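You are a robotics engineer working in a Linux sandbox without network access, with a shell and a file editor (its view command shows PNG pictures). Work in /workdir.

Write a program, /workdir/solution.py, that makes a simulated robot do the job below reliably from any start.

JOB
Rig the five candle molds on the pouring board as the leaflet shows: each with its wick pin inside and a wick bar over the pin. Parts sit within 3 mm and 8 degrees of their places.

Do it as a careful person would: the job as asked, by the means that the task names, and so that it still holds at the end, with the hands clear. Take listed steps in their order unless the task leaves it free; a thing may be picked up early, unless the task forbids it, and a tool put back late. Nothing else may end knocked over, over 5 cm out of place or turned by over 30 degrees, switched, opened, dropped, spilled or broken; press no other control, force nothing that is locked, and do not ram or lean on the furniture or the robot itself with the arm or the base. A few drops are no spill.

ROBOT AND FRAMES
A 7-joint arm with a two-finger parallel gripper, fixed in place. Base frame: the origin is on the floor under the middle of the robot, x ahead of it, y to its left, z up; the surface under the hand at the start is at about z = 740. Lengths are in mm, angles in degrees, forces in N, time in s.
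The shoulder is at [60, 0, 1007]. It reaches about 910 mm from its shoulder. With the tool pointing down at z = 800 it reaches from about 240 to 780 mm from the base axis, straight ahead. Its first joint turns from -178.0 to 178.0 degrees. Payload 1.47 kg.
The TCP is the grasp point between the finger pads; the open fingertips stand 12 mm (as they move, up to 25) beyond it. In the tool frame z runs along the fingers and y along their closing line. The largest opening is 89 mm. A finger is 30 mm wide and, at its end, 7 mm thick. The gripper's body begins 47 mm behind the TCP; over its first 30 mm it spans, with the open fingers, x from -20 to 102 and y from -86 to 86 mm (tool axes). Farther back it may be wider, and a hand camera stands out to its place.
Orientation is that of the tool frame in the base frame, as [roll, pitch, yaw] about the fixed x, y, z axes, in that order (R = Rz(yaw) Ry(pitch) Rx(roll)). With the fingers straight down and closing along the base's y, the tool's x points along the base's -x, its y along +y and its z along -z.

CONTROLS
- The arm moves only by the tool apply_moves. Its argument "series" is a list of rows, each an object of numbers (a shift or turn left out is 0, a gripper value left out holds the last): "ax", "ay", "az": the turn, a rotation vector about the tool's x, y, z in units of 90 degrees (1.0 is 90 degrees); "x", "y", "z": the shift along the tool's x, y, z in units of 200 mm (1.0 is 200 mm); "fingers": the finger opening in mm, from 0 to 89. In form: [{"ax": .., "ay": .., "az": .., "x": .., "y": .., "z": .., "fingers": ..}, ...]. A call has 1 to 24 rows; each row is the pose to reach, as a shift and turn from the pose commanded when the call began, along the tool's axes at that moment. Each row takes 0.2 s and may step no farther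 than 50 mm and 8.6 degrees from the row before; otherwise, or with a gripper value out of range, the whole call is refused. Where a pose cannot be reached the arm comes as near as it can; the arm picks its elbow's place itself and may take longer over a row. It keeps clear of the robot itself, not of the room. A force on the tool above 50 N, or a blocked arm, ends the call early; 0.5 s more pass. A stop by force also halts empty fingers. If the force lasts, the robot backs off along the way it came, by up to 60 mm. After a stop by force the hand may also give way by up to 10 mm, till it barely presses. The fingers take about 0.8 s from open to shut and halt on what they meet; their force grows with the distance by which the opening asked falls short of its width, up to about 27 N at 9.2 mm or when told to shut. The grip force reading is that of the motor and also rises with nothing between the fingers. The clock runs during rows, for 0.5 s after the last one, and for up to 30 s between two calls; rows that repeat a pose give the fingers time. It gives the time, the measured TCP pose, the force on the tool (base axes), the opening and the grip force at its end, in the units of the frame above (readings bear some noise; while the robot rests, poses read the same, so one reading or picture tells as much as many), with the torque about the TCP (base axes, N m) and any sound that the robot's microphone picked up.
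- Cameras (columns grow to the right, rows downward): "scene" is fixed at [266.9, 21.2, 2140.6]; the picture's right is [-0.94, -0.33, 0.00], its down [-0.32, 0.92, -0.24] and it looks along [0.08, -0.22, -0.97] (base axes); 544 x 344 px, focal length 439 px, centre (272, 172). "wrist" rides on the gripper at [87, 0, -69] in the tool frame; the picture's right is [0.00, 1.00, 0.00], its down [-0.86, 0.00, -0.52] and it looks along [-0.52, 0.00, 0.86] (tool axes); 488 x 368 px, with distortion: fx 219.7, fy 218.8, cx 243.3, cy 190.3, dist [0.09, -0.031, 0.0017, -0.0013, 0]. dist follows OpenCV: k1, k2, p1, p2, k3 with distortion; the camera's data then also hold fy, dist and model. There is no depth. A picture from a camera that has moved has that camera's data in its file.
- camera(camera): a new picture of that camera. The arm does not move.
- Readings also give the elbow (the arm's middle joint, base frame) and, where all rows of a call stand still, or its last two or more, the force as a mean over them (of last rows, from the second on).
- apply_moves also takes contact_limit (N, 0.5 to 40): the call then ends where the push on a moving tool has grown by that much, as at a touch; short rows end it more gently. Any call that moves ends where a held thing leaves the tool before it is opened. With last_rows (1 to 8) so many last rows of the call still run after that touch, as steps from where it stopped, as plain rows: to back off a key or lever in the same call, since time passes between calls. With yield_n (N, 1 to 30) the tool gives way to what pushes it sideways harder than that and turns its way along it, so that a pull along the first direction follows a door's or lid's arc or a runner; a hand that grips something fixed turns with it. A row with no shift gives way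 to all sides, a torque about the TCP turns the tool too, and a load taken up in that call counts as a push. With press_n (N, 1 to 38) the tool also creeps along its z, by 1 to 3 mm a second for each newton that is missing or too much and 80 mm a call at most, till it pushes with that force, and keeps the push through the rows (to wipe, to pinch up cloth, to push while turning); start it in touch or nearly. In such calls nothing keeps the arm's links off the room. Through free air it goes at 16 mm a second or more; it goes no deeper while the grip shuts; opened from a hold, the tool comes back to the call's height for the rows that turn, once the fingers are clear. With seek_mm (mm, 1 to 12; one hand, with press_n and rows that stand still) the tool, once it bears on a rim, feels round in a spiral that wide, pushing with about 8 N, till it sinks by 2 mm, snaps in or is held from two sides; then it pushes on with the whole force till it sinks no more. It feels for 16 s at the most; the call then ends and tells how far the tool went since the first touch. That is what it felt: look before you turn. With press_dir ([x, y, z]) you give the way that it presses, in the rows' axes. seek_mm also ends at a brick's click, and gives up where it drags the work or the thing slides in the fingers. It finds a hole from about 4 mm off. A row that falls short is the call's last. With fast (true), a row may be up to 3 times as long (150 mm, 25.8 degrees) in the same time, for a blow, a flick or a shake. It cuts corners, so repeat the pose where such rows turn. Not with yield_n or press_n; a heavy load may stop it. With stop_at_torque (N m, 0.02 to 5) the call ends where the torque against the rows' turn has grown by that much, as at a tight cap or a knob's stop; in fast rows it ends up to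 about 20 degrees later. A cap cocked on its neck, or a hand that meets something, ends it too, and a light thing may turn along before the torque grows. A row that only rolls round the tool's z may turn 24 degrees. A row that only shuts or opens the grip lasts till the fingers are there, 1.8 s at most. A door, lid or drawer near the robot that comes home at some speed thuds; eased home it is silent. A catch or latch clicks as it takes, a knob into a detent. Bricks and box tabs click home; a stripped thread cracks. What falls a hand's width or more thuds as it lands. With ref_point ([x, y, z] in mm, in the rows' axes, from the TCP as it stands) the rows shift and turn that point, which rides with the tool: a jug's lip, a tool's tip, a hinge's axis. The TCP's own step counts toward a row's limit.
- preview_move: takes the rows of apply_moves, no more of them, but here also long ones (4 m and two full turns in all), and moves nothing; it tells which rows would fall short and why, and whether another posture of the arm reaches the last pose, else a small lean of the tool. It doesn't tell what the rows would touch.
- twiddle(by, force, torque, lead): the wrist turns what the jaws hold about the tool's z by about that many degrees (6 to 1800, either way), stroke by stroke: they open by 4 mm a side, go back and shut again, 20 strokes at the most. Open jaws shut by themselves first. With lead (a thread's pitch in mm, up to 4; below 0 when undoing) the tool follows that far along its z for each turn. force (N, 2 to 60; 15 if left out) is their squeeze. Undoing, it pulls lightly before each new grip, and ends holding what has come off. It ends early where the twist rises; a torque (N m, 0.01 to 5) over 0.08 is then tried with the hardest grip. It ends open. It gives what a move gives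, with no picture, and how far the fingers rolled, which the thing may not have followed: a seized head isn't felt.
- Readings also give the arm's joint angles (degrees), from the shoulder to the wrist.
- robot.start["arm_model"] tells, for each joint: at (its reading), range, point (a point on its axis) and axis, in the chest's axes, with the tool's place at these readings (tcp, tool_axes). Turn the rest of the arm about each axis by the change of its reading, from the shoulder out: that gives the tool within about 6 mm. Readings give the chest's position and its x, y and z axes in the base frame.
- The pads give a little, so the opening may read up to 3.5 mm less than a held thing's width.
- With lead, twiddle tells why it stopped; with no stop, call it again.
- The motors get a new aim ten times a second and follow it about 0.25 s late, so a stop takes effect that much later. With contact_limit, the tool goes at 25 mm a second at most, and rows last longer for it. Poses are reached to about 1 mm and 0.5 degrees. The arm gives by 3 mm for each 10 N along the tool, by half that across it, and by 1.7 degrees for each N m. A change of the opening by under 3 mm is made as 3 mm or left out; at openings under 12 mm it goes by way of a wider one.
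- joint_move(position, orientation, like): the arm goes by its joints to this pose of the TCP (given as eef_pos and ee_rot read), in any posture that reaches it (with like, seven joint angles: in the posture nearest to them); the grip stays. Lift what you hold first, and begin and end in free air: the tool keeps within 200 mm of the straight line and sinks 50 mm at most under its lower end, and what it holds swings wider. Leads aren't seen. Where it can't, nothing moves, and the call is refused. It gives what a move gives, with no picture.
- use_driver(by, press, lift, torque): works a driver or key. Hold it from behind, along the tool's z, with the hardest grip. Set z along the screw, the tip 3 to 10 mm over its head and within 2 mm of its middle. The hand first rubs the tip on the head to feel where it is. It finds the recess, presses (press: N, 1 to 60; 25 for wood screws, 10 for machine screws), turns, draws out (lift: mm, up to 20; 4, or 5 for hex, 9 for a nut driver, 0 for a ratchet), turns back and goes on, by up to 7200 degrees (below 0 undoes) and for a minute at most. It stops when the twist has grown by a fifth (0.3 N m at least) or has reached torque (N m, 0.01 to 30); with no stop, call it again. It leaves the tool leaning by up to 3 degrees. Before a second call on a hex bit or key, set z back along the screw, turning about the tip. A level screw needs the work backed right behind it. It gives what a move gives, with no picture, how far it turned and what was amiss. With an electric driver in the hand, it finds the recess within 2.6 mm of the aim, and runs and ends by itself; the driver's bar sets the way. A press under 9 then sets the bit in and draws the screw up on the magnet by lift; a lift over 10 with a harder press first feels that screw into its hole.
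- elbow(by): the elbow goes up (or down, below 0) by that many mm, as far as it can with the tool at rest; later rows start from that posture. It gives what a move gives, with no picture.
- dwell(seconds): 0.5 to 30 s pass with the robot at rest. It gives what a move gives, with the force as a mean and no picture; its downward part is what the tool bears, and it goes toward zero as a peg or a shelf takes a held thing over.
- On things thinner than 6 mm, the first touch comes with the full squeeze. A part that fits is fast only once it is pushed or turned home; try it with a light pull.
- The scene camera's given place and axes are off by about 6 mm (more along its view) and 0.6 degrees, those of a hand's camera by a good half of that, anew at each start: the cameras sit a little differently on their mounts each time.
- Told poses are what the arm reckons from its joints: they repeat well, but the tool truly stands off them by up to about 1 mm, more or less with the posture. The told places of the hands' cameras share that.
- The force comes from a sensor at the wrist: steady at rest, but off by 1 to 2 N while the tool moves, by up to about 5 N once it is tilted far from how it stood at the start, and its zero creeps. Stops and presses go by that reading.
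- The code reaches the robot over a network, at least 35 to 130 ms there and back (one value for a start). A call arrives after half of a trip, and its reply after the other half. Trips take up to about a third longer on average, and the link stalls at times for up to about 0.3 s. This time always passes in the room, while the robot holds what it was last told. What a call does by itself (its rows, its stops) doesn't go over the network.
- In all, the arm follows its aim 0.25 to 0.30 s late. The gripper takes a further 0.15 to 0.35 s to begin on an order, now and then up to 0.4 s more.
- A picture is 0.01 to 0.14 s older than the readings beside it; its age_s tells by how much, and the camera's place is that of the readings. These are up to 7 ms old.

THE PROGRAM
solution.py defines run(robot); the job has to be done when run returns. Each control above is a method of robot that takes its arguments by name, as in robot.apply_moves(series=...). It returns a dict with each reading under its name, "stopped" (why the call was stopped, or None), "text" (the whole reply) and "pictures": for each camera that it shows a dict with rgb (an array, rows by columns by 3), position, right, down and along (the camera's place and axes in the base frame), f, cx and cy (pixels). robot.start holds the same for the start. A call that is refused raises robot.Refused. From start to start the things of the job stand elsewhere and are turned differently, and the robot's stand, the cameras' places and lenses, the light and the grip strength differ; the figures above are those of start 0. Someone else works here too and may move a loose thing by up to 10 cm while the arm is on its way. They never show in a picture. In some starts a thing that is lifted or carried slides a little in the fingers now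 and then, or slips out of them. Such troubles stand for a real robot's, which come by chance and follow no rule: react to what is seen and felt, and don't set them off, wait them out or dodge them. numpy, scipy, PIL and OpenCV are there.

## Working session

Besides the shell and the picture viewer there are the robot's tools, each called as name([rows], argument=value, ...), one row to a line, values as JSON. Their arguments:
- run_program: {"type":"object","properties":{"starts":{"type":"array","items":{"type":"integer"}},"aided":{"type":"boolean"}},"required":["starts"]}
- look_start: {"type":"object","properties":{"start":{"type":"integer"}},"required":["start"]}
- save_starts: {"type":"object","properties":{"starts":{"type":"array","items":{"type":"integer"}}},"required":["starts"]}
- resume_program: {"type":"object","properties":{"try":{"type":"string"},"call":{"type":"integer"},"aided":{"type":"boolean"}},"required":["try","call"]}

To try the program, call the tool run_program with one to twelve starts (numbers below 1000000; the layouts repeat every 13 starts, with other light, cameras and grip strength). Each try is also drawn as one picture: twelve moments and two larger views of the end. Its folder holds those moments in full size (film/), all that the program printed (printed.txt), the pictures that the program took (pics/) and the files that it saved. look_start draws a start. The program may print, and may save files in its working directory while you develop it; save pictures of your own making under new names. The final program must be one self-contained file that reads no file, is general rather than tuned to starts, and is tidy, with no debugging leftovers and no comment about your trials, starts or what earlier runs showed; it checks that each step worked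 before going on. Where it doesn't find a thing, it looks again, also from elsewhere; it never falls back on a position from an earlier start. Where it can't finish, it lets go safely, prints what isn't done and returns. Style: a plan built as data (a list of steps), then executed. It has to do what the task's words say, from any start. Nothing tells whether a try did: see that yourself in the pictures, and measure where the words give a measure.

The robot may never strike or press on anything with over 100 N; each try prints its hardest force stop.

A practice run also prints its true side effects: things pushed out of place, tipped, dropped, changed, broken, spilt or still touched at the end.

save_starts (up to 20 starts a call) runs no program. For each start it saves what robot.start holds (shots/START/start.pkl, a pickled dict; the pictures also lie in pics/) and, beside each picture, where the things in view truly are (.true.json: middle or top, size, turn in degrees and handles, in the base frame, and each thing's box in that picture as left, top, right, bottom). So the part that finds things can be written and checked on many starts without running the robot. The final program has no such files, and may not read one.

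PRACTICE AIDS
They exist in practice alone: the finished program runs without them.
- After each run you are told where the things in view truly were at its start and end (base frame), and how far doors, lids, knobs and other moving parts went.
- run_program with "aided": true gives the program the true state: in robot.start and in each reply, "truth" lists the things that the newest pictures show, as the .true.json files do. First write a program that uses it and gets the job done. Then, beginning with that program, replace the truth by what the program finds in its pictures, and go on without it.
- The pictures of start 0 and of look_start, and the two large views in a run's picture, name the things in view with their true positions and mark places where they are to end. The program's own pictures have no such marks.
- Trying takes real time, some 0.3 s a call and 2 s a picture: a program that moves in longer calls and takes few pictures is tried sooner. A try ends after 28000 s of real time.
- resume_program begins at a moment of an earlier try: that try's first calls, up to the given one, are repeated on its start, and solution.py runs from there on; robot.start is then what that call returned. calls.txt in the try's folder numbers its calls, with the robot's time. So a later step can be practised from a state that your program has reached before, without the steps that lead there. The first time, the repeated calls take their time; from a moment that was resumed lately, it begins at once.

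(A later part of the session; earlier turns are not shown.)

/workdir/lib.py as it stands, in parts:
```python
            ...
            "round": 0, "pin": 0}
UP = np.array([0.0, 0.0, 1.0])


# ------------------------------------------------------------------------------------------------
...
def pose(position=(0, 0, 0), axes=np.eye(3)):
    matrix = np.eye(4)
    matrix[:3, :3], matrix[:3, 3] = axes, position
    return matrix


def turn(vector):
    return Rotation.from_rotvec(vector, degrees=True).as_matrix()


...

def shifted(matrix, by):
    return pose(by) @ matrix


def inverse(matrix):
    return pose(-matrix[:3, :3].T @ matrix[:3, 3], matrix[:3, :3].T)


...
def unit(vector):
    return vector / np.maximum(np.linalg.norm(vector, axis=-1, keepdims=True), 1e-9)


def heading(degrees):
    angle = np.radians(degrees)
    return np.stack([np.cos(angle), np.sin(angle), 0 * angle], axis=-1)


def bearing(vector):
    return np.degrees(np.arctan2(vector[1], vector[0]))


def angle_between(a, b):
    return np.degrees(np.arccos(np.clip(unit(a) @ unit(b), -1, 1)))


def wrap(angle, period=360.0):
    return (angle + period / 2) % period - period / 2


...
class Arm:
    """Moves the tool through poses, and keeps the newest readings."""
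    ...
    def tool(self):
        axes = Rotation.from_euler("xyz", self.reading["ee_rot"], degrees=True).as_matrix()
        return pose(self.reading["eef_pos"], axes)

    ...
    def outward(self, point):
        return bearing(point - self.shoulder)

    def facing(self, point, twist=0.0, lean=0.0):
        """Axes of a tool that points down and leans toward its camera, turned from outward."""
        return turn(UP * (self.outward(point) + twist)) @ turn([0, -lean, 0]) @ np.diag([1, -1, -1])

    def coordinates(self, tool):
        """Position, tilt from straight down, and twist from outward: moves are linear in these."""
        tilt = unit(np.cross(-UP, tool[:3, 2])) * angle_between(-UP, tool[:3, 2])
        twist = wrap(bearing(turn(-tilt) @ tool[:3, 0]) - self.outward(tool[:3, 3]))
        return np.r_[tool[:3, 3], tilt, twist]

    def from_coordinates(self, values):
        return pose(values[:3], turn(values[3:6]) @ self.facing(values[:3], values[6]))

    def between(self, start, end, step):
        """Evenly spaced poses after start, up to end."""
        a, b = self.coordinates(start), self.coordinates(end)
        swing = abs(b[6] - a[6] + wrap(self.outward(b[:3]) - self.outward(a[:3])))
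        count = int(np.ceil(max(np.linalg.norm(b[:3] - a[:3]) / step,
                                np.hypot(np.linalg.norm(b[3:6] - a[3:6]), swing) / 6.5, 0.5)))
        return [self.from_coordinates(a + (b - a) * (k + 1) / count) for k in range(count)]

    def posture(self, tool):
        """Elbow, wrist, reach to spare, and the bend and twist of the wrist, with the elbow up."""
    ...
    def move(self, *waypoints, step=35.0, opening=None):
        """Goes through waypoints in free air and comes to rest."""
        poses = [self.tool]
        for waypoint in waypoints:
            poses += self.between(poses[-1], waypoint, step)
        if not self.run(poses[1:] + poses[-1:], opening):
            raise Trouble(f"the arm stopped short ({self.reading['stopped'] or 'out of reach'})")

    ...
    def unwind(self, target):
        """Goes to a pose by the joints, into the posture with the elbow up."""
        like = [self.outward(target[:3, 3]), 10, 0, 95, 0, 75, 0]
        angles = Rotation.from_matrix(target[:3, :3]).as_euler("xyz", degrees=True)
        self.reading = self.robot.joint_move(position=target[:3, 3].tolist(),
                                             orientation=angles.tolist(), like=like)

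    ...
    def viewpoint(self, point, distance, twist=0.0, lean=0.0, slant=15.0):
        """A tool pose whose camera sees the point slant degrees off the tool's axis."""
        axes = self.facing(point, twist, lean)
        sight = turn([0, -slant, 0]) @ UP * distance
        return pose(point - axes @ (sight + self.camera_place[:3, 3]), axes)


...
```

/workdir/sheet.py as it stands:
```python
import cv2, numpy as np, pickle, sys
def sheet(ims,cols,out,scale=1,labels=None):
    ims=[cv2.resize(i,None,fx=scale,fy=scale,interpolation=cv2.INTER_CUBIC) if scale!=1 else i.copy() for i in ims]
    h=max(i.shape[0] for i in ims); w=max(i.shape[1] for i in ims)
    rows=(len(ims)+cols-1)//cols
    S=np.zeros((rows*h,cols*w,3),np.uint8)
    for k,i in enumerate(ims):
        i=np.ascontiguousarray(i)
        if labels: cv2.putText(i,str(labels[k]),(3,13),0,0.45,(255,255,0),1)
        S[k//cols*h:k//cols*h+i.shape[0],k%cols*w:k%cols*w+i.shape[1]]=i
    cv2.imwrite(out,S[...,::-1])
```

```bash
cd /workdir && python3 -c "
import pickle
from sheet import *
L=pickle.load(open('runs/004_start0/log.pkl','rb'))
print(type(L), len(L))
L=L if isinstance(L,list) else L['log']
print([e['name'] for e in L])
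sheet([e['pic']['rgb'] for e in L[:12]],4,'v/a.png',1,[e['name'] for e in L[:12]])
sheet([e['pic']['rgb'] for e in L[12:24]],4,'v/b.png',1,[e['name'] for e in L[12:24]])
"
```

```text
<class 'list'> 28
['board45', 'board90', 'board135', 'board180', 'board225', 'seat0', 'seat1', 'seat2', 'seat3', 'seat4', 'boardlean', 'boardlean2', 'pin45', 'pin135', 'pin225', 'bar50', 'bar140', 'bar230', 'barclose', 'square155', 'square75', 'round178', 'round98', 'diamond162', 'diamond82', 'oval154', 'hex123', 'hex43']Traceback (most recent call last):
  File "<string>", line 8, in <module>
    sheet([e['pic']['rgb'] for e in L[:12]],4,'v/a.png',1,[e['name'] for e in L[:12]])
           ~^^^^^^^
KeyError: 'pic'
```

View /workdir/v/a.png

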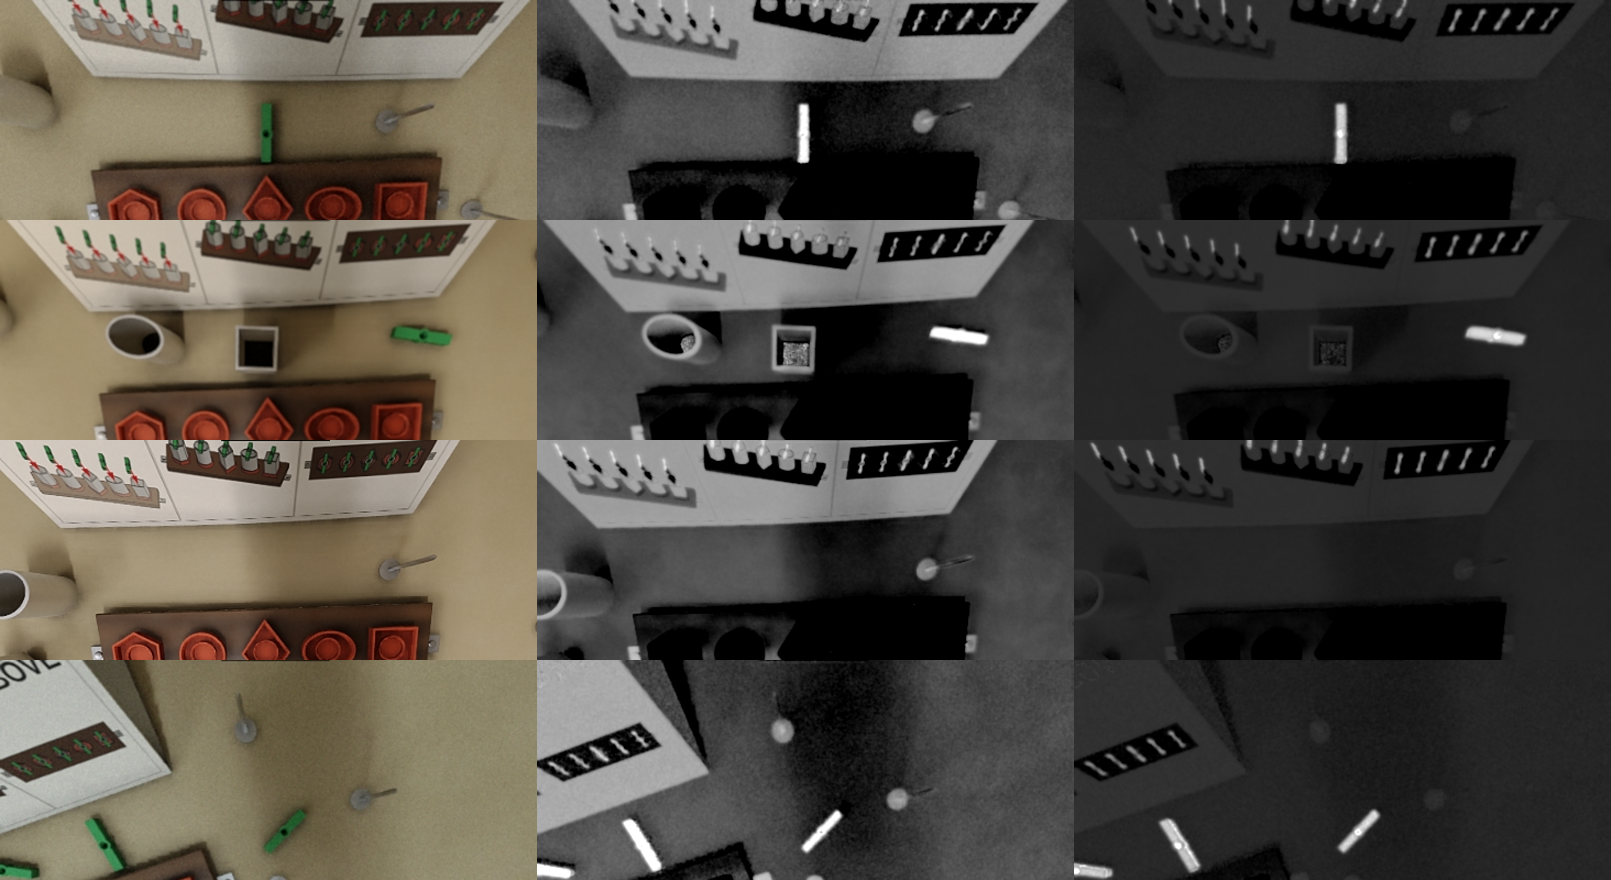

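View /workdir/v/b.png

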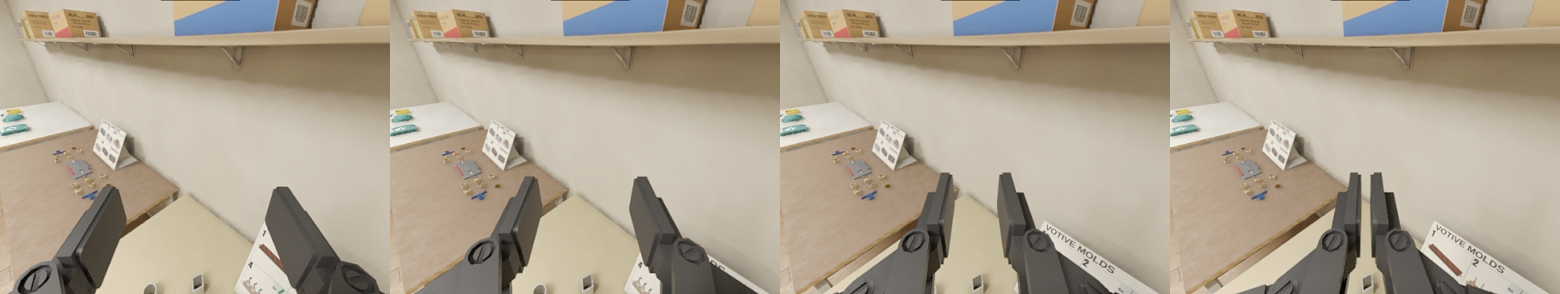

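```bash
cd /workdir && python3 -c "
import pickle
from sheet import *
L=pickle.load(open('runs/004_start0/log.pkl','rb'))
print(L[0].keys())
k=[k for k in L[0] if isinstance(L[0][k],dict) and 'rgb' in L[0][k]][0]
S=[L[i] for i in (5,7,10,12,13,15,18,19,21,23,25,26)]
sheet([e[k]['rgb'] for e in S],4,'v/a.png',1,[e['name'] for e in S])
"
```

```text
dict_keys(['position', 'right', 'down', 'along', 'f', 'cx', 'cy', 'fy', 'dist', 'model', 'age_s', 'rgb', 'eef', 'R', 'name', 'truth', 'w'])Traceback (most recent call last):
  File "<string>", line 6, in <module>
    k=[k for k in L[0] if isinstance(L[0][k],dict) and 'rgb' in L[0][k]][0]
      ~~~~~~~~~~~~~~~~~~~~~~~~~~~~~~~~~~~~~~~~~~~~~~~~~~~~~~~~~~~~~~~~~~^^^
IndexError: list index out of range
```

```bash
cd /workdir && python3 -c "
import pickle
from sheet import *
L=pickle.load(open('runs/004_start0/log.pkl','rb'))
S=[L[i] for i in (5,7,10,12,13,15,18,19,21,23,25,26)]
sheet([e['rgb'] for e in S],4,'v/a.png',1,[e['name'] for e in S])
"
```

```text
(no output)
```

View /workdir/v/a.png

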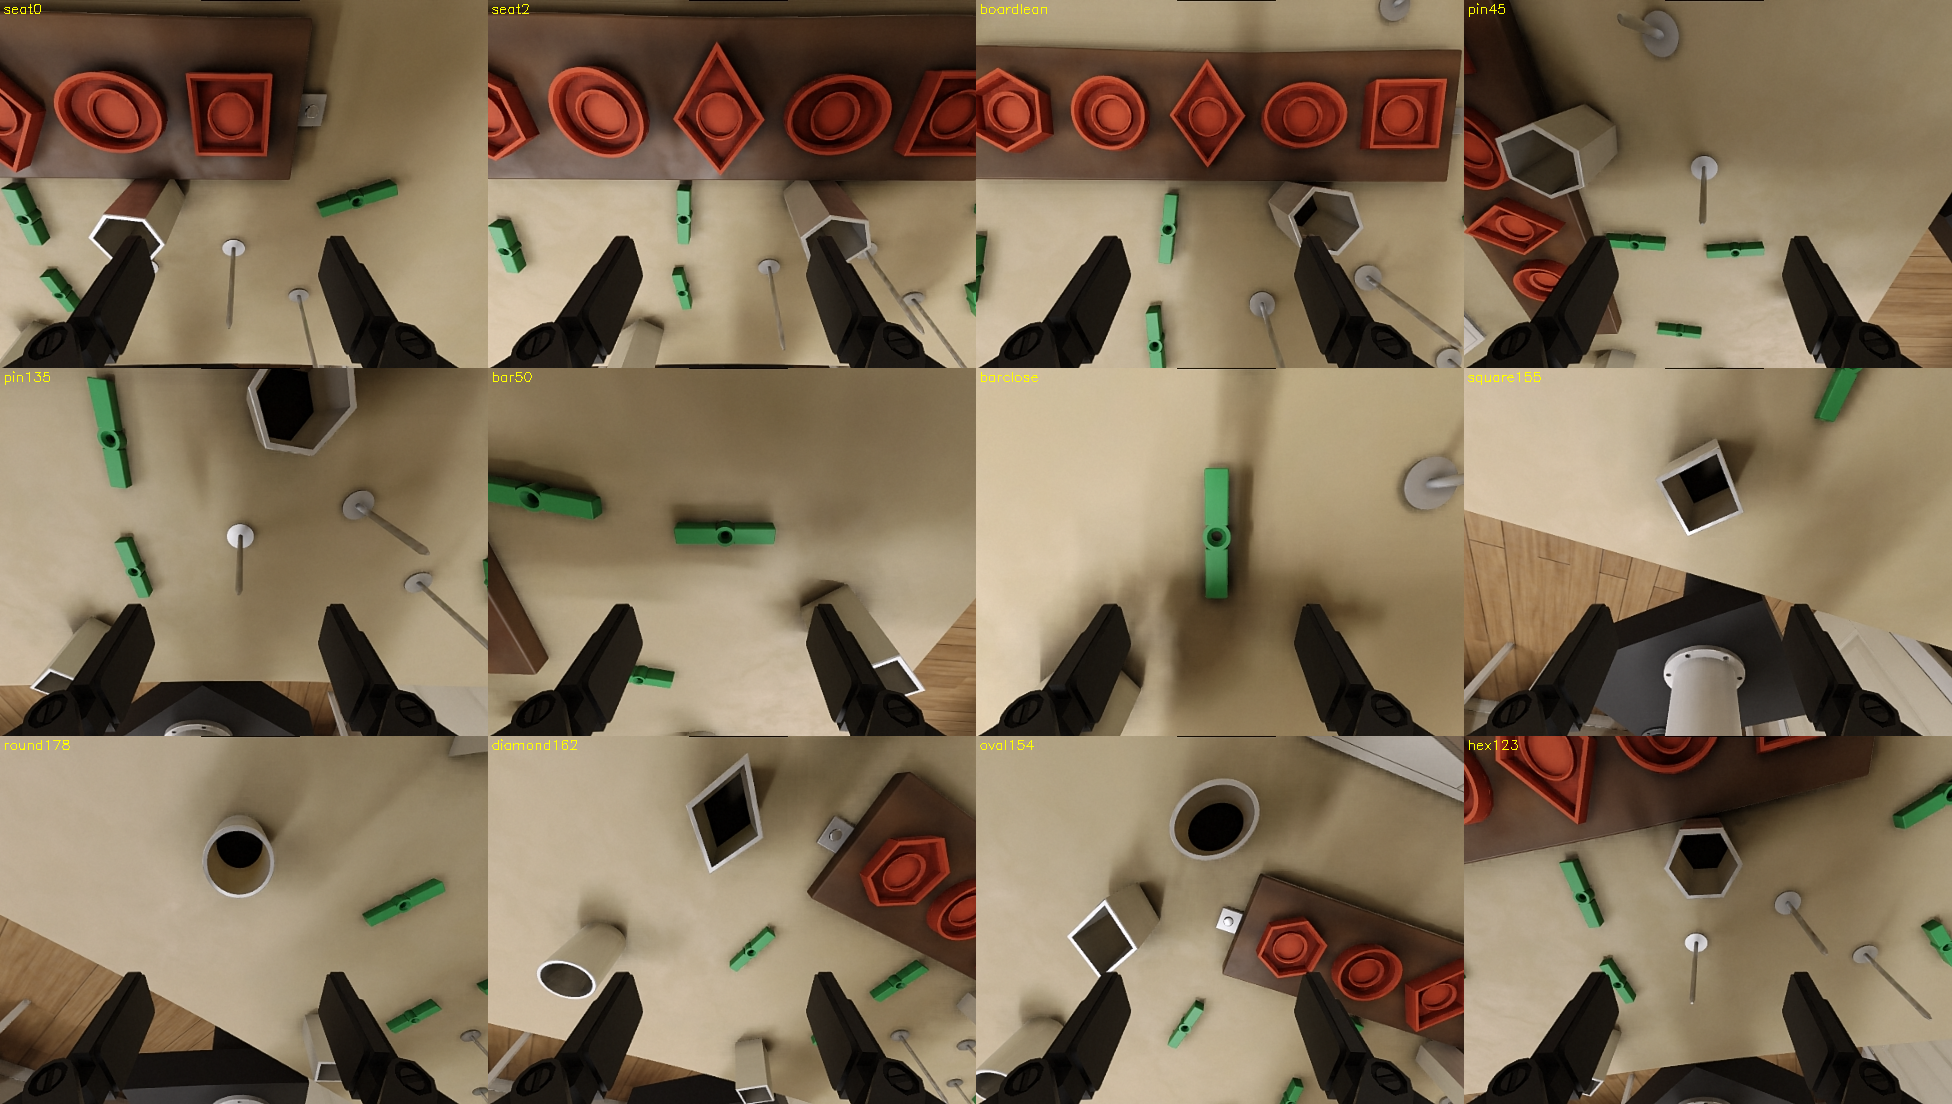

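```bash
cd /workdir && python3 - <<'EOF'
import re
s=open('src/a_geom.py').read()
s=s.replace('''    return Rotation.from_rotvec(vector, degrees=True).as_matrix()
''','''    return cv2.Rodrigues(np.radians(np.asarray(vector, float)))[0]
''')
open('src/a_geom.py','w').write(s)
s=open('src/d_arm.py').read()
old=s[s.index('    def facing('):s.index('    def between(')]
new='''    def coordinates(self, tool):
        """Position, twist from outward, and tilt from straight down: moves are linear in these."""
        tilt = unit(np.cross(-UP, tool[:3, 2])) * angle_between(-UP, tool[:3, 2])
        yaw = bearing(turn(-tilt) @ tool[:3, 0])
        return np.r_[tool[:3, 3], wrap(yaw - self.outward(tool[:3, 3])), turn(UP * -yaw) @ tilt]

    def from_coordinates(self, values):
        yaw = self.outward(values[:3]) + values[3]
        return pose(values[:3], turn(UP * yaw) @ turn(values[4:]) @ DOWNWARD)

'''
s=s.replace(old,new)
s=s.replace("swing = abs(b[6] - a[6] + wrap","swing = abs(b[3] - a[3] + wrap").replace("np.linalg.norm(b[3:6] - a[3:6])","np.linalg.norm(b[4:] - a[4:])")
s=s.replace("axes = self.facing(point, twist, lean)","axes = leaning(self.outward(point) + twist, lean)")
open('src/d_arm.py','w').write(s)
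s=open('src/a_geom.py').read()
s=s.replace('''UP = np.array([0.0, 0.0, 1.0])
''','''UP = np.array([0.0, 0.0, 1.0])
DOWNWARD = np.diag([1.0, -1.0, -1.0])
''')
s=s.replace('''def shifted(''','''def leaning(yaw, lean):
    """Axes of a tool that points down, has its camera toward yaw, and leans that way."""
    return turn(UP * yaw) @ turn([0, -lean, 0]) @ DOWNWARD


def shifted(''')
open('src/a_geom.py','w').write(s)
EOF
cat src/a_geom.py src/b_view.py src/c_find.py src/d_arm.py > lib.py
cat > m5.py <<'EOF'
from lib import *; import pickle
class R: pass
r=R(); r.start=pickle.load(open('shots/4/start.pkl','rb')); arm=Arm(r)
print(arm.shoulder,arm.upper_arm,arm.forearm,arm.forearm_bend,arm.wrist_back,arm.wrist_aside)
for z in (765,800,930):
  for tw in (0,45,90):
    print('z',z,'tw',tw)
    for ln in (-45,-20,0,15,30,45,60,75):
        print(f'{ln:4d}',' '.join('%4d/%3d/%3d'%tuple(arm.posture(pose(arm.shoulder*[1,1,0]+[d,0,z],leaning(tw,ln)))[2:]) for d in (300,400,500,600,650,700,750,800,850)))
EOF
python3 m5.py | head -60; cat geo.py
```

```text
[  59.9    0.  1006.9] 297.7077425933024 351.1586820797686 12.747208090533672 246.79441000000006 75.95742135908775
z 765 tw 0
 -45  227/ 76/  0  127/ 87/  0   27/105/  0  -72/121/  0 -122/121/  0 -172/121/  0 -222/121/  0 -272/121/  0 -322/121/  0
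 -20  335/ 47/  0  235/ 54/  0  135/ 64/  0   35/ 81/  0  -14/ 98/  0  -64/ 98/  0 -114/ 98/  0 -164/ 98/  0 -214/ 98/  0
   0  424/ 21/  0  324/ 25/  0  224/ 33/  0  124/ 44/  0   74/ 52/  0   24/ 63/  0  -25/ 77/  0  -75/ 77/  0 -125/ 77/  0
  15  484/  3/180  385/  1/  0  285/  9/  0  185/ 19/  0  135/ 25/  0   85/ 32/  0   35/ 42/  0  -14/ 60/  0  -64/ 60/  0
  30  406/  7/180  306/  1/180  331/ 17/180  232/  6/180  183/  0/180  133/  5/  0   84/ 13/  0   34/ 23/  0  -15/ 41/  0
  45  469/ 30/180  369/ 25/180  269/ 17/180  169/  7/180  119/  1/179  161/ 19/180  113/ 12/180   64/  3/180   15/  9/  0
  60  513/ 61/180  418/ 53/180  320/ 43/180  221/ 33/180  171/ 27/180  121/ 20/180   72/ 12/180   22/  1/180   22/ 13/180
  75  516/105/180  439/ 85/180  348/ 71/180  253/ 59/180  205/ 53/180  156/ 46/180  107/ 39/180   58/ 30/180    8/ 15/180
z 765 tw 45
 -45  262/ 70/ 14  167/ 78/ 19   71/ 90/ 25  -24/112/ 36  -73/112/ 36 -122/112/ 37 -171/112/ 38 -221/111/ 38 -270/111/ 38
 -20  354/ 43/ 23  256/ 49/ 26  157/ 58/ 30   59/ 71/ 34    9/ 84/ 37  -39/ 93/ 39  -89/ 93/ 39 -139/ 93/ 39 -189/ 93/ 40
   0  424/ 21/ 45  324/ 25/ 45  224/ 33/ 45  124/ 44/ 45   74/ 52/ 45   24/ 63/ 45  -25/ 77/ 45  -75/ 77/ 45 -125/ 77/ 45
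  15  455/ 12/101  357/ 15/ 88  260/ 21/ 75  164/ 29/ 65  115/ 35/ 62   66/ 42/ 58   16/ 54/ 54  -32/ 66/ 51  -82/ 66/ 51
  30  448/ 22/141  361/ 22/135  274/ 22/120  185/ 25/102  139/ 28/ 93   93/ 32/ 84   47/ 39/ 75    0/ 54/ 63  -48/ 56/ 62
  45  448/ 40/160  362/ 37/154  277/ 35/145  192/ 34/132  149/ 34/124  106/ 34/114   63/ 36/104   19/ 41/ 90  -26/ 49/ 76
  60  438/ 59/174  362/ 56/167  280/ 52/158  195/ 48/148  153/ 47/142  111/ 45/135   69/ 44/126   26/ 44/113  -15/ 48/ 94
  75  408/ 74/174  348/ 74/176  274/ 70/167  192/ 65/158  151/ 63/152  109/ 60/146   66/ 57/139   23/ 54/127  -14/ 52/111
z 765 tw 90
 -45  350/ 55/ 22  265/ 58/ 29  177/ 62/ 38   87/ 68/ 48   43/ 74/ 55    0/ 87/ 68  -49/ 87/ 69  -97/ 86/ 69 -146/ 86/ 70
 -20  402/ 31/ 45  307/ 35/ 51  211/ 41/ 59  115/ 50/ 66   67/ 57/ 70   18/ 67/ 75  -30/ 79/ 79  -79/ 79/ 80 -129/ 79/ 80
   0  424/ 21/ 90  324/ 25/ 90  224/ 33/ 90  124/ 44/ 90   74/ 52/ 90   24/ 63/ 90  -25/ 77/ 90  -75/ 77/ 90 -125/ 77/ 90
  15  410/ 27/126  313/ 31/120  217/ 38/114  119/ 48/108   70/ 55/105   21/ 65/101  -28/ 78/ 97  -77/ 78/ 97 -127/ 78/ 97
  30  383/ 41/146  291/ 43/139  199/ 49/131  106/ 57/122   59/ 63/117   12/ 73/110  -36/ 82/104  -85/ 81/104 -135/ 81/103
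  45  350/ 55/157  265/ 58/150  177/ 62/141   87/ 68/131   43/ 74/124    0/ 87/111  -49/ 87/110  -97/ 86/110 -146/ 86/109
  60  313/ 69/165  234/ 72/157  151/ 76/147   66/ 81/136   24/ 86/128  -19/ 93/116  -66/ 93/115 -113/ 92/114 -161/ 92/113
  75  273/ 82/169  200/ 86/161  122/ 90/151   42/ 94/137    3/ 99/124  -39/100/119  -85/100/118 -132/ 99/117 -179/ 98/116
z 800 tw 0
 -45  227/ 80/  0  127/ 91/  0   27/108/  0  -72/123/  0 -122/123/  0 -172/123/  0 -222/123/  0 -272/123/  0 -322/123/  0
 -20  331/ 53/  0  232/ 59/  0  133/ 69/  0   33/ 84/  0  -16/101/  0  -65/101/  0 -115/101/  0 -165/100/  0 -215/100/  0
   0  421/ 30/  0  322/ 32/  0  222/ 38/  0  123/ 48/  0   73/ 56/  0   23/ 66/  0  -26/ 80/  0  -76/ 80/  0 -126/ 80/  0
  15  485/  8/  0  385/  9/  0  285/ 14/  0  185/ 23/  0  135/ 29/  0   85/ 36/  0   35/ 45/  0  -13/ 63/  0  -63/ 63/  0
  30  533/ 22/179  435/ 18/180  336/ 11/180  236/  2/180  186/  3/  0  137/  9/  0   87/ 16/  0   37/ 26/  0  -12/ 44/  0
  45  468/ 18/180  368/ 18/179  269/ 12/180  169/  3/180  218/ 22/179  169/ 16/180  120/  9/180   70/  0/180   21/ 10/  0
  60  523/ 45/180  423/ 44/180  324/ 37/180  224/ 29/180  174/ 23/180  124/ 17/180   74/  9/180   80/ 24/180   32/ 13/180
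  75  541/ 90/180  454/ 76/180  359/ 65/180  261/ 55/180  212/ 49/180  162/ 43/180  113/ 36/180   63/ 27/180   13/ 14/180
z 800 tw 45
 -45  262/ 74/ 16  167/ 82/ 20   71/ 93/ 26  -23/115/ 37  -72/114/ 38 -121/114/ 38 -171/114/ 39 -220/113/ 39 -270/113/ 39
 -20  351/ 49/ 25  254/ 54/ 28  155/ 62/ 31   57/ 75/ 35    8/ 88/ 38  -41/ 96/ 40  -91/ 96/ 40 -140/ 95/ 40 -190/ 95/ 40
   0  421/ 30/ 45  322/ 32/ 45  222/ 38/ 45  123/ 48/ 45   73/ 56/ 45   23/ 66/ 45  -26/ 80/ 45  -76/ 80/ 45 -126/ 80/ 45
  15  459/ 20/ 79  359/ 20/ 76  262/ 25/ 70  164/ 33/ 63  115/ 39/ 60   66/ 46/ 57   16/ 57/ 54  -32/ 69/ 51  -82/ 68/ 51
  30  465/ 23/121  371/ 22/121  280/ 24/110  188/ 27/ 96  142/ 30/ 88   96/ 35/ 81   49/ 41/ 73    2/ 55/ 63  -47/ 58/ 60
  45  463/ 39/147  373/ 36/145  285/ 35/138  199/ 34/126  155/ 34/119  111/ 35/110   67/ 37/100   23/ 42/ 88  -22/ 51/ 74
  60  455/ 58/164  375/ 54/160  290/ 51/153  204/ 48/144  160/ 46/138  118/ 45/131   75/ 44/123   32/ 44/111   -8/ 49/ 91
  75  430/ 75/178  365/ 73/171  287/ 69/164  203/ 64/155  160/ 62/150  118/ 59/144   75/ 57/137   30/ 54/126   -6/ 52/108
z 800 tw 90
 -45  355/ 59/ 27  268/ 61/ 33  180/ 64/ 41   90/ 71/ 50   45/ 76/ 57    0/ 87/ 68  -47/ 89/ 70  -96/ 88/ 71 -144/ 88/ 72
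 -20  403/ 38/ 52  307/ 40/ 56  211/ 45/ 62  115/ 54/ 68   66/ 60/ 71   18/ 71/ 76  -30/ 82/ 80  -80/ 82/ 80 -130/ 81/ 81
   0  421/ 30/ 90  322/ 32/ 90  222/ 38/ 90  123/ 48/ 90   73/ 56/ 90   23/ 66/ 90  -26/ 80/ 90  -76/ 80/ 90 -126/ 80/ 90
  15  410/ 35/119  313/ 36/116  216/ 42/111  118/ 52/106   69/ 58/104   20/ 69/100  -28/ 81/ 97  -78/ 81/ 96 -128/ 81/ 96
  30  385/ 46/139  293/ 48/134  200/ 52/128  106/ 60/120   59/ 66/115   12/ 76/108  -36/ 84/103  -85/ 84/103 -134/ 83/102
  45  355/ 59/152  268/ 61/146  180/ 64/138   90/ 71/129   45/ 76/122    0/ 87/111  -47/ 89/109  -96/ 88/108 -144/ 88/107
  60  320/ 73/161  240/ 75/153  156/ 78/145   71/ 83/134   28/ 87/126  -14/ 95/114  -62/ 94/113 -109/ 94/112 -157/ 93/111
  75  284/ 85/166  209/ 88/158  131/ 91/149   49/ 95/136    9/ 99/125  -32/102/116  -79/101/116 -125/100/115 -173/ 99/114
z 930 tw 0
 -45  201/100/  0  106/108/  0    9/126/  0  -87/134/  0 -136/133/  0 -185/132/  0 -234/132/  0 -284/131/  0 -333/131/  0
 -20  287/ 77/  0  197/ 79/  0  104/ 86/  0    9/104/  0  -38/112/  0  -86/111/  0 -135/110/  0 -184/109/  0 -232/109/  0
   0  367/ 59/  0  282/ 55/  0  192/ 58/  0   97/ 66/  0   50/ 72/  0    2/ 88/  0  -46/ 91/  0  -94/ 90/  0 -143/ 89/  0
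  15  432/ 45/  0  350/ 36/  0  259/ 36/  0  164/ 41/  0  116/ 45/  0   68/ 52/  0   19/ 62/  0  -28/ 74/  0  -77/ 73/  0
import numpy as np, cv2, pickle, json
def rays(p, uv):
    uv=np.asarray(uv,float).reshape(-1,1,2)
    K=np.array([[p['f'],0,p['cx']],[0,p.get('fy',p['f']),p['cy']],[0,0,1.]])
    d=np.asarray(p.get('dist',np.zeros(5)),float)
    n=cv2.undistortPoints(uv,K,d).reshape(-1,2)
    return n[:,:1]*np.array(p['right'])+n[:,1:]*np.array(p['down'])+np.array(p['along'])
def onz(p,uv,z):
    r=rays(p,uv); c=np.array(p['position']); return c+r*((z-c[2])/r[:,2:])
def proj(p,X):
    X=np.asarray(X,float).reshape(-1,3)-np.array(p['position'])
    x=X@np.array(p['right']);y=X@np.array(p['down']);z=X@np.array(p['along'])
    x,y=x/z,y/z; k1,k2,p1,p2,k3=p.get('dist',np.zeros(5)); r2=x*x+y*y; k=1+k1*r2+k2*r2*r2+k3*r2**3
    return np.c_[p['f']*(x*k+2*p1*x*y+p2*(r2+2*x*x))+p['cx'],p.get('fy',p['f'])*(y*k+p1*(r2+2*y*y)+2*p2*x*y)+p['cy']]/workdir/lib.py:607: RuntimeWarning: invalid value encountered in arccos
  elbow = turn(-hinge * np.degrees(np.arccos(min(cosine, 1)))) @ unit(wrist) * self.upper_arm
Traceback (most recent call last):
  File "/workdir/m5.py", line 9, in <module>
    print(f'{ln:4d}',' '.join('%4d/%3d/%3d'%tuple(arm.posture(pose(arm.shoulder*[1,1,0]+[d,0,z],leaning(tw,ln)))[2:]) for d in (300,400,500,600,650,700,750,800,850)))
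                     ~~~~~~~~^^^^^^^^^^^^^^^^^^^^^^^^^^^^^^^^^^^^^^^^^^^^^^^^^^^^^^^^^^^^^^^^^^^^^^^^^^^^^^^^^^^^^^^^^^^^^^^^^^^^^^^^^^^^^^^^^^^^^^^^^^^^^^^^^^^^^^^^
  File "/workdir/m5.py", line 9, in <genexpr>
    print(f'{ln:4d}',' '.join('%4d/%3d/%3d'%tuple(arm.posture(pose(arm.shoulder*[1,1,0]+[d,0,z],leaning(tw,ln)))[2:]) for d in (300,400,500,600,650,700,750,800,850)))
                              ~~~~~~~~~~~~~^~~~~~~~~~~~~~~~~~~~~~~~~~~~~~~~~~~~~~~~~~~~~~~~~~~~~~~~~~~~~~~~~~~~~~~~~~
ValueError: cannot convert float NaN to integer
```

```bash
cd /workdir && sed -i 's/np.arccos(min(cosine, 1))/np.arccos(np.clip(cosine, -1, 1))/' src/d_arm.py && cat > src/x_sing.py <<'EOF'

def run(robot):
    arm=Arm(robot)
    def at(d,z,tw,ln,az=-33): return pose(arm.shoulder*[1,1,0]+heading(az)*d+UP*z,leaning(az+tw,ln))
    arm.unwind(at(600,1000,0,0))
    for tw,ln in ((0,45),(10,45),(25,45),(0,60),(15,60),(20,30)):
        print('tw',tw,'ln',ln)
        try:
            arm.move(at(650,950,0,0)); arm.move(at(800,930,tw,ln))
            for d,z in ((830,880),(750,900),(680,900),(600,900)):
                t=at(d,z,tw,ln); t0=arm.reading['time']
                ok=arm.run(arm.between(arm.tool,t,35)+[t]); e=inverse(t)@arm.tool
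                print(' ',d,ok,round(arm.reading['time']-t0,1),e[:3,3].round(1),np.round(arm.reading['joint angles']).astype(int),np.round(arm.posture(t)[2:]).astype(int),int(arm.reading['elbow'][2]))
        except Trouble as e: print(e,arm.reading['joint angles'])
    r=robot.preview_move(series=[dict(z=0.5),dict(z=1.5),dict(z=2.0,ax=0.2)]); print({k:v for k,v in r.items()})
EOF
cat src/a_geom.py src/b_view.py src/c_find.py src/d_arm.py > lib.py; cat lib.py src/x_sing.py > solution.py
```

```text
(no output)
```

run_program(starts=[4])

```text
start 4: the program ran to its end; ended at 67 s after 38 calls; force stops 0; side effects: none; picture: runs/006_start4/film.png
truly, at the start (base frame, mm): wick pin middle [838.0, -363.0, 784.0], turned -50.0 degrees; wick pin middle [502.0, -118.0, 784.0], turned -109.0 degrees; wick pin middle [616.0, -419.0, 784.0], turned 3.0 degrees; wick pin middle [434.0, -166.0, 784.0], turned -174.0 degrees; wick pin middle [447.0, -236.0, 784.0], turned -6.0 degrees; hexagonal mold middle [430.0, -68.0, 772.0], turned 10.0 degrees; round mold middle [795.0, 298.0, 772.0], turned -140.0 degrees; diamond mold middle [495.0, 186.0, 772.0], turned 176.0 degrees; oval mold middle [755.0, 102.0, 772.0], turned -98.0 degrees; square mold middle [740.0, -21.0, 772.0], turned -94.0 degrees; wick bar middle [569.0, -2.0, 746.0], turned -65.0 degrees; wick bar middle [510.0, -255.0, 746.0], turned 141.0 degrees; wick bar middle [447.0, -352.0, 746.0], turned 64.0 degrees; wick bar middle [515.0, 5.0, 746.0], turned -76.0 degrees; wick bar middle [752.0, -223.0, 746.0], turned -102.0 degrees
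truly, at the end (base frame, mm): wick pin middle [838.0, -363.0, 784.0], turned -50.0 degrees; wick pin middle [502.0, -118.0, 784.0], turned -109.0 degrees; wick pin middle [616.0, -419.0, 784.0], turned 3.0 degrees; wick pin middle [434.0, -166.0, 784.0], turned -174.0 degrees; wick pin middle [447.0, -236.0, 784.0], turned -6.0 degrees; hexagonal mold middle [430.0, -68.0, 772.0], turned 10.0 degrees; round mold middle [795.0, 298.0, 772.0], turned -140.0 degrees; diamond mold middle [495.0, 186.0, 772.0], turned 176.0 degrees; oval mold middle [755.0, 102.0, 772.0], turned -98.0 degrees; square mold middle [740.0, -21.0, 772.0], turned -94.0 degrees; wick bar middle [569.0, -2.0, 746.0], turned -65.0 degrees; wick bar middle [510.0, -255.0, 746.0], turned 141.0 degrees; wick bar middle [447.0, -352.0, 746.0], turned 64.0 degrees; wick bar middle [515.0, 5.0, 746.0], turned -76.0 degrees; wick bar middle [752.0, -223.0, 746.0], turned -102.0 degrees; leaflet middle [893.0, -30.0, 873.0], turned -90.0 degrees
tw 0 ln 45
  830 True 1.2 [-0.4  0.2 -0.2] [-32  56  -1  67   3  11  -2] [47 12  0] 1126
  750 True 1.5 [-0.  -0.6 -0. ] [-31  38  -2  96   3   0  -2] [127   1   0] 1204
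  680 True 1.3 [ 0.3  0.1 -0. ] [-33  27   1 115   3  -7  -3] [197   7 180] 1244
  600 True 1.5 [ 0.2 -0.3 -0.3] [-35  16   3 134   3 -14  -3] [277  14 180] 1275
tw 10 ln 45
  830 True 1.3 [-0.2 -0.1 -0.5] [-39  57  10  66   8  13 -21] [44 15 36] 1123
  750 True 1.4 [ 0.1  1.  -0. ] [-46  39  16  95  10   3 -25] [124   8  84] 1201
  680 True 1.5 [-0.1 -0.5  0.3] [-54  29  24 114  12  -5 -27] [194  10 134] 1239
  600 True 1.5 [0.2 0.1 0. ] [-72  20  41 133  11 -12 -27] [268  13 159] 1268
tw 25 ln 45
  830 True 1.3 [-0.  -0.8  0.1] [-49  61  24  60   8  23 -43] [30 28 61] 1105
  750 True 1.4 [-0.7  0.  -0.3] [-61  44  33  92  13  11 -48] [104  21  80] 1187
  680 True 1.2 [-0.1  0.4 -0.1] [-73  35  44 110  17   4 -53] [168  19  98] 1226
  600 True 1.5 [ 0.4 -0.3  0.2] [-93  28  62 129  21  -3 -57] [239  18 113] 1253
tw 0 ln 60
  830 True 1.2 [ 0.6 -0.6  0.4] [-32  58  -4  75 -12 -13  14] [ 66  14 180] 1116
  750 True 1.5 [-0.6  0.1 -0.5] [-28  42  -9 102 -10 -25  14] [148  24 180] 1188
  680 True 1.2 [ 0.  -0.1 -0.4] [-22  33 -15 120 -10 -33  15] [138   8 180] 1224
  600 True 1.5 [ 0.4 -0.   0.3] [-19  24 -17 138  -8 -41  11] [217  15 180] 1254
tw 15 ln 60
  830 True 1.3 [-0.4 -1.   0.1] [-57  65  34  73 -21  -6 -17] [ 61  16 132] 1093
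  750 True 1.5 [-0.1  0.4 -0.2] [-64  48  33 100 -20 -18 -13] [119  16 142] 1168
  680 True 1.2 [-0.  -0.4 -0.3] [-70  39  34 118 -21 -27 -11] [167  18 146] 1207
  600 True 1.5 [ 0.2  0.1 -0.5] [-75  29  35 136 -23 -35  -8] [234  22 152] 1243
tw 20 ln 30
  830 True 1.5 [-1.1 -1.8 -0.9] [-41  76  28  23 -17  55 -21] [-1 55 28] 1030
  750 True 1.6 [ 1.4  1.7 -0. ] [-56  46  29  78 -14  32 -17] [75 33 36] 1178
  680 True 1.5 [-0.2 -0.7  0.9] [-64  33  33 101 -11  23 -17] [143  25  43] 1230
  600 True 1.4 [ 0.2 -0.1 -0.4] [-76  20  42 122  -2  16 -23] [220  19  51] 1270
{'stopped': None, 'text': 'would fall short: row 3 (row 3: the arm is stretched; short by 36.0 mm and 7.0 degrees; no clear posture reaches the last pose from here)', 'would fall short': 'row 3 (row 3: the arm is stretched; short by 36.0 mm and 7.0 degrees; no clear posture reaches the last pose from here)', 'pictures': {}}
```

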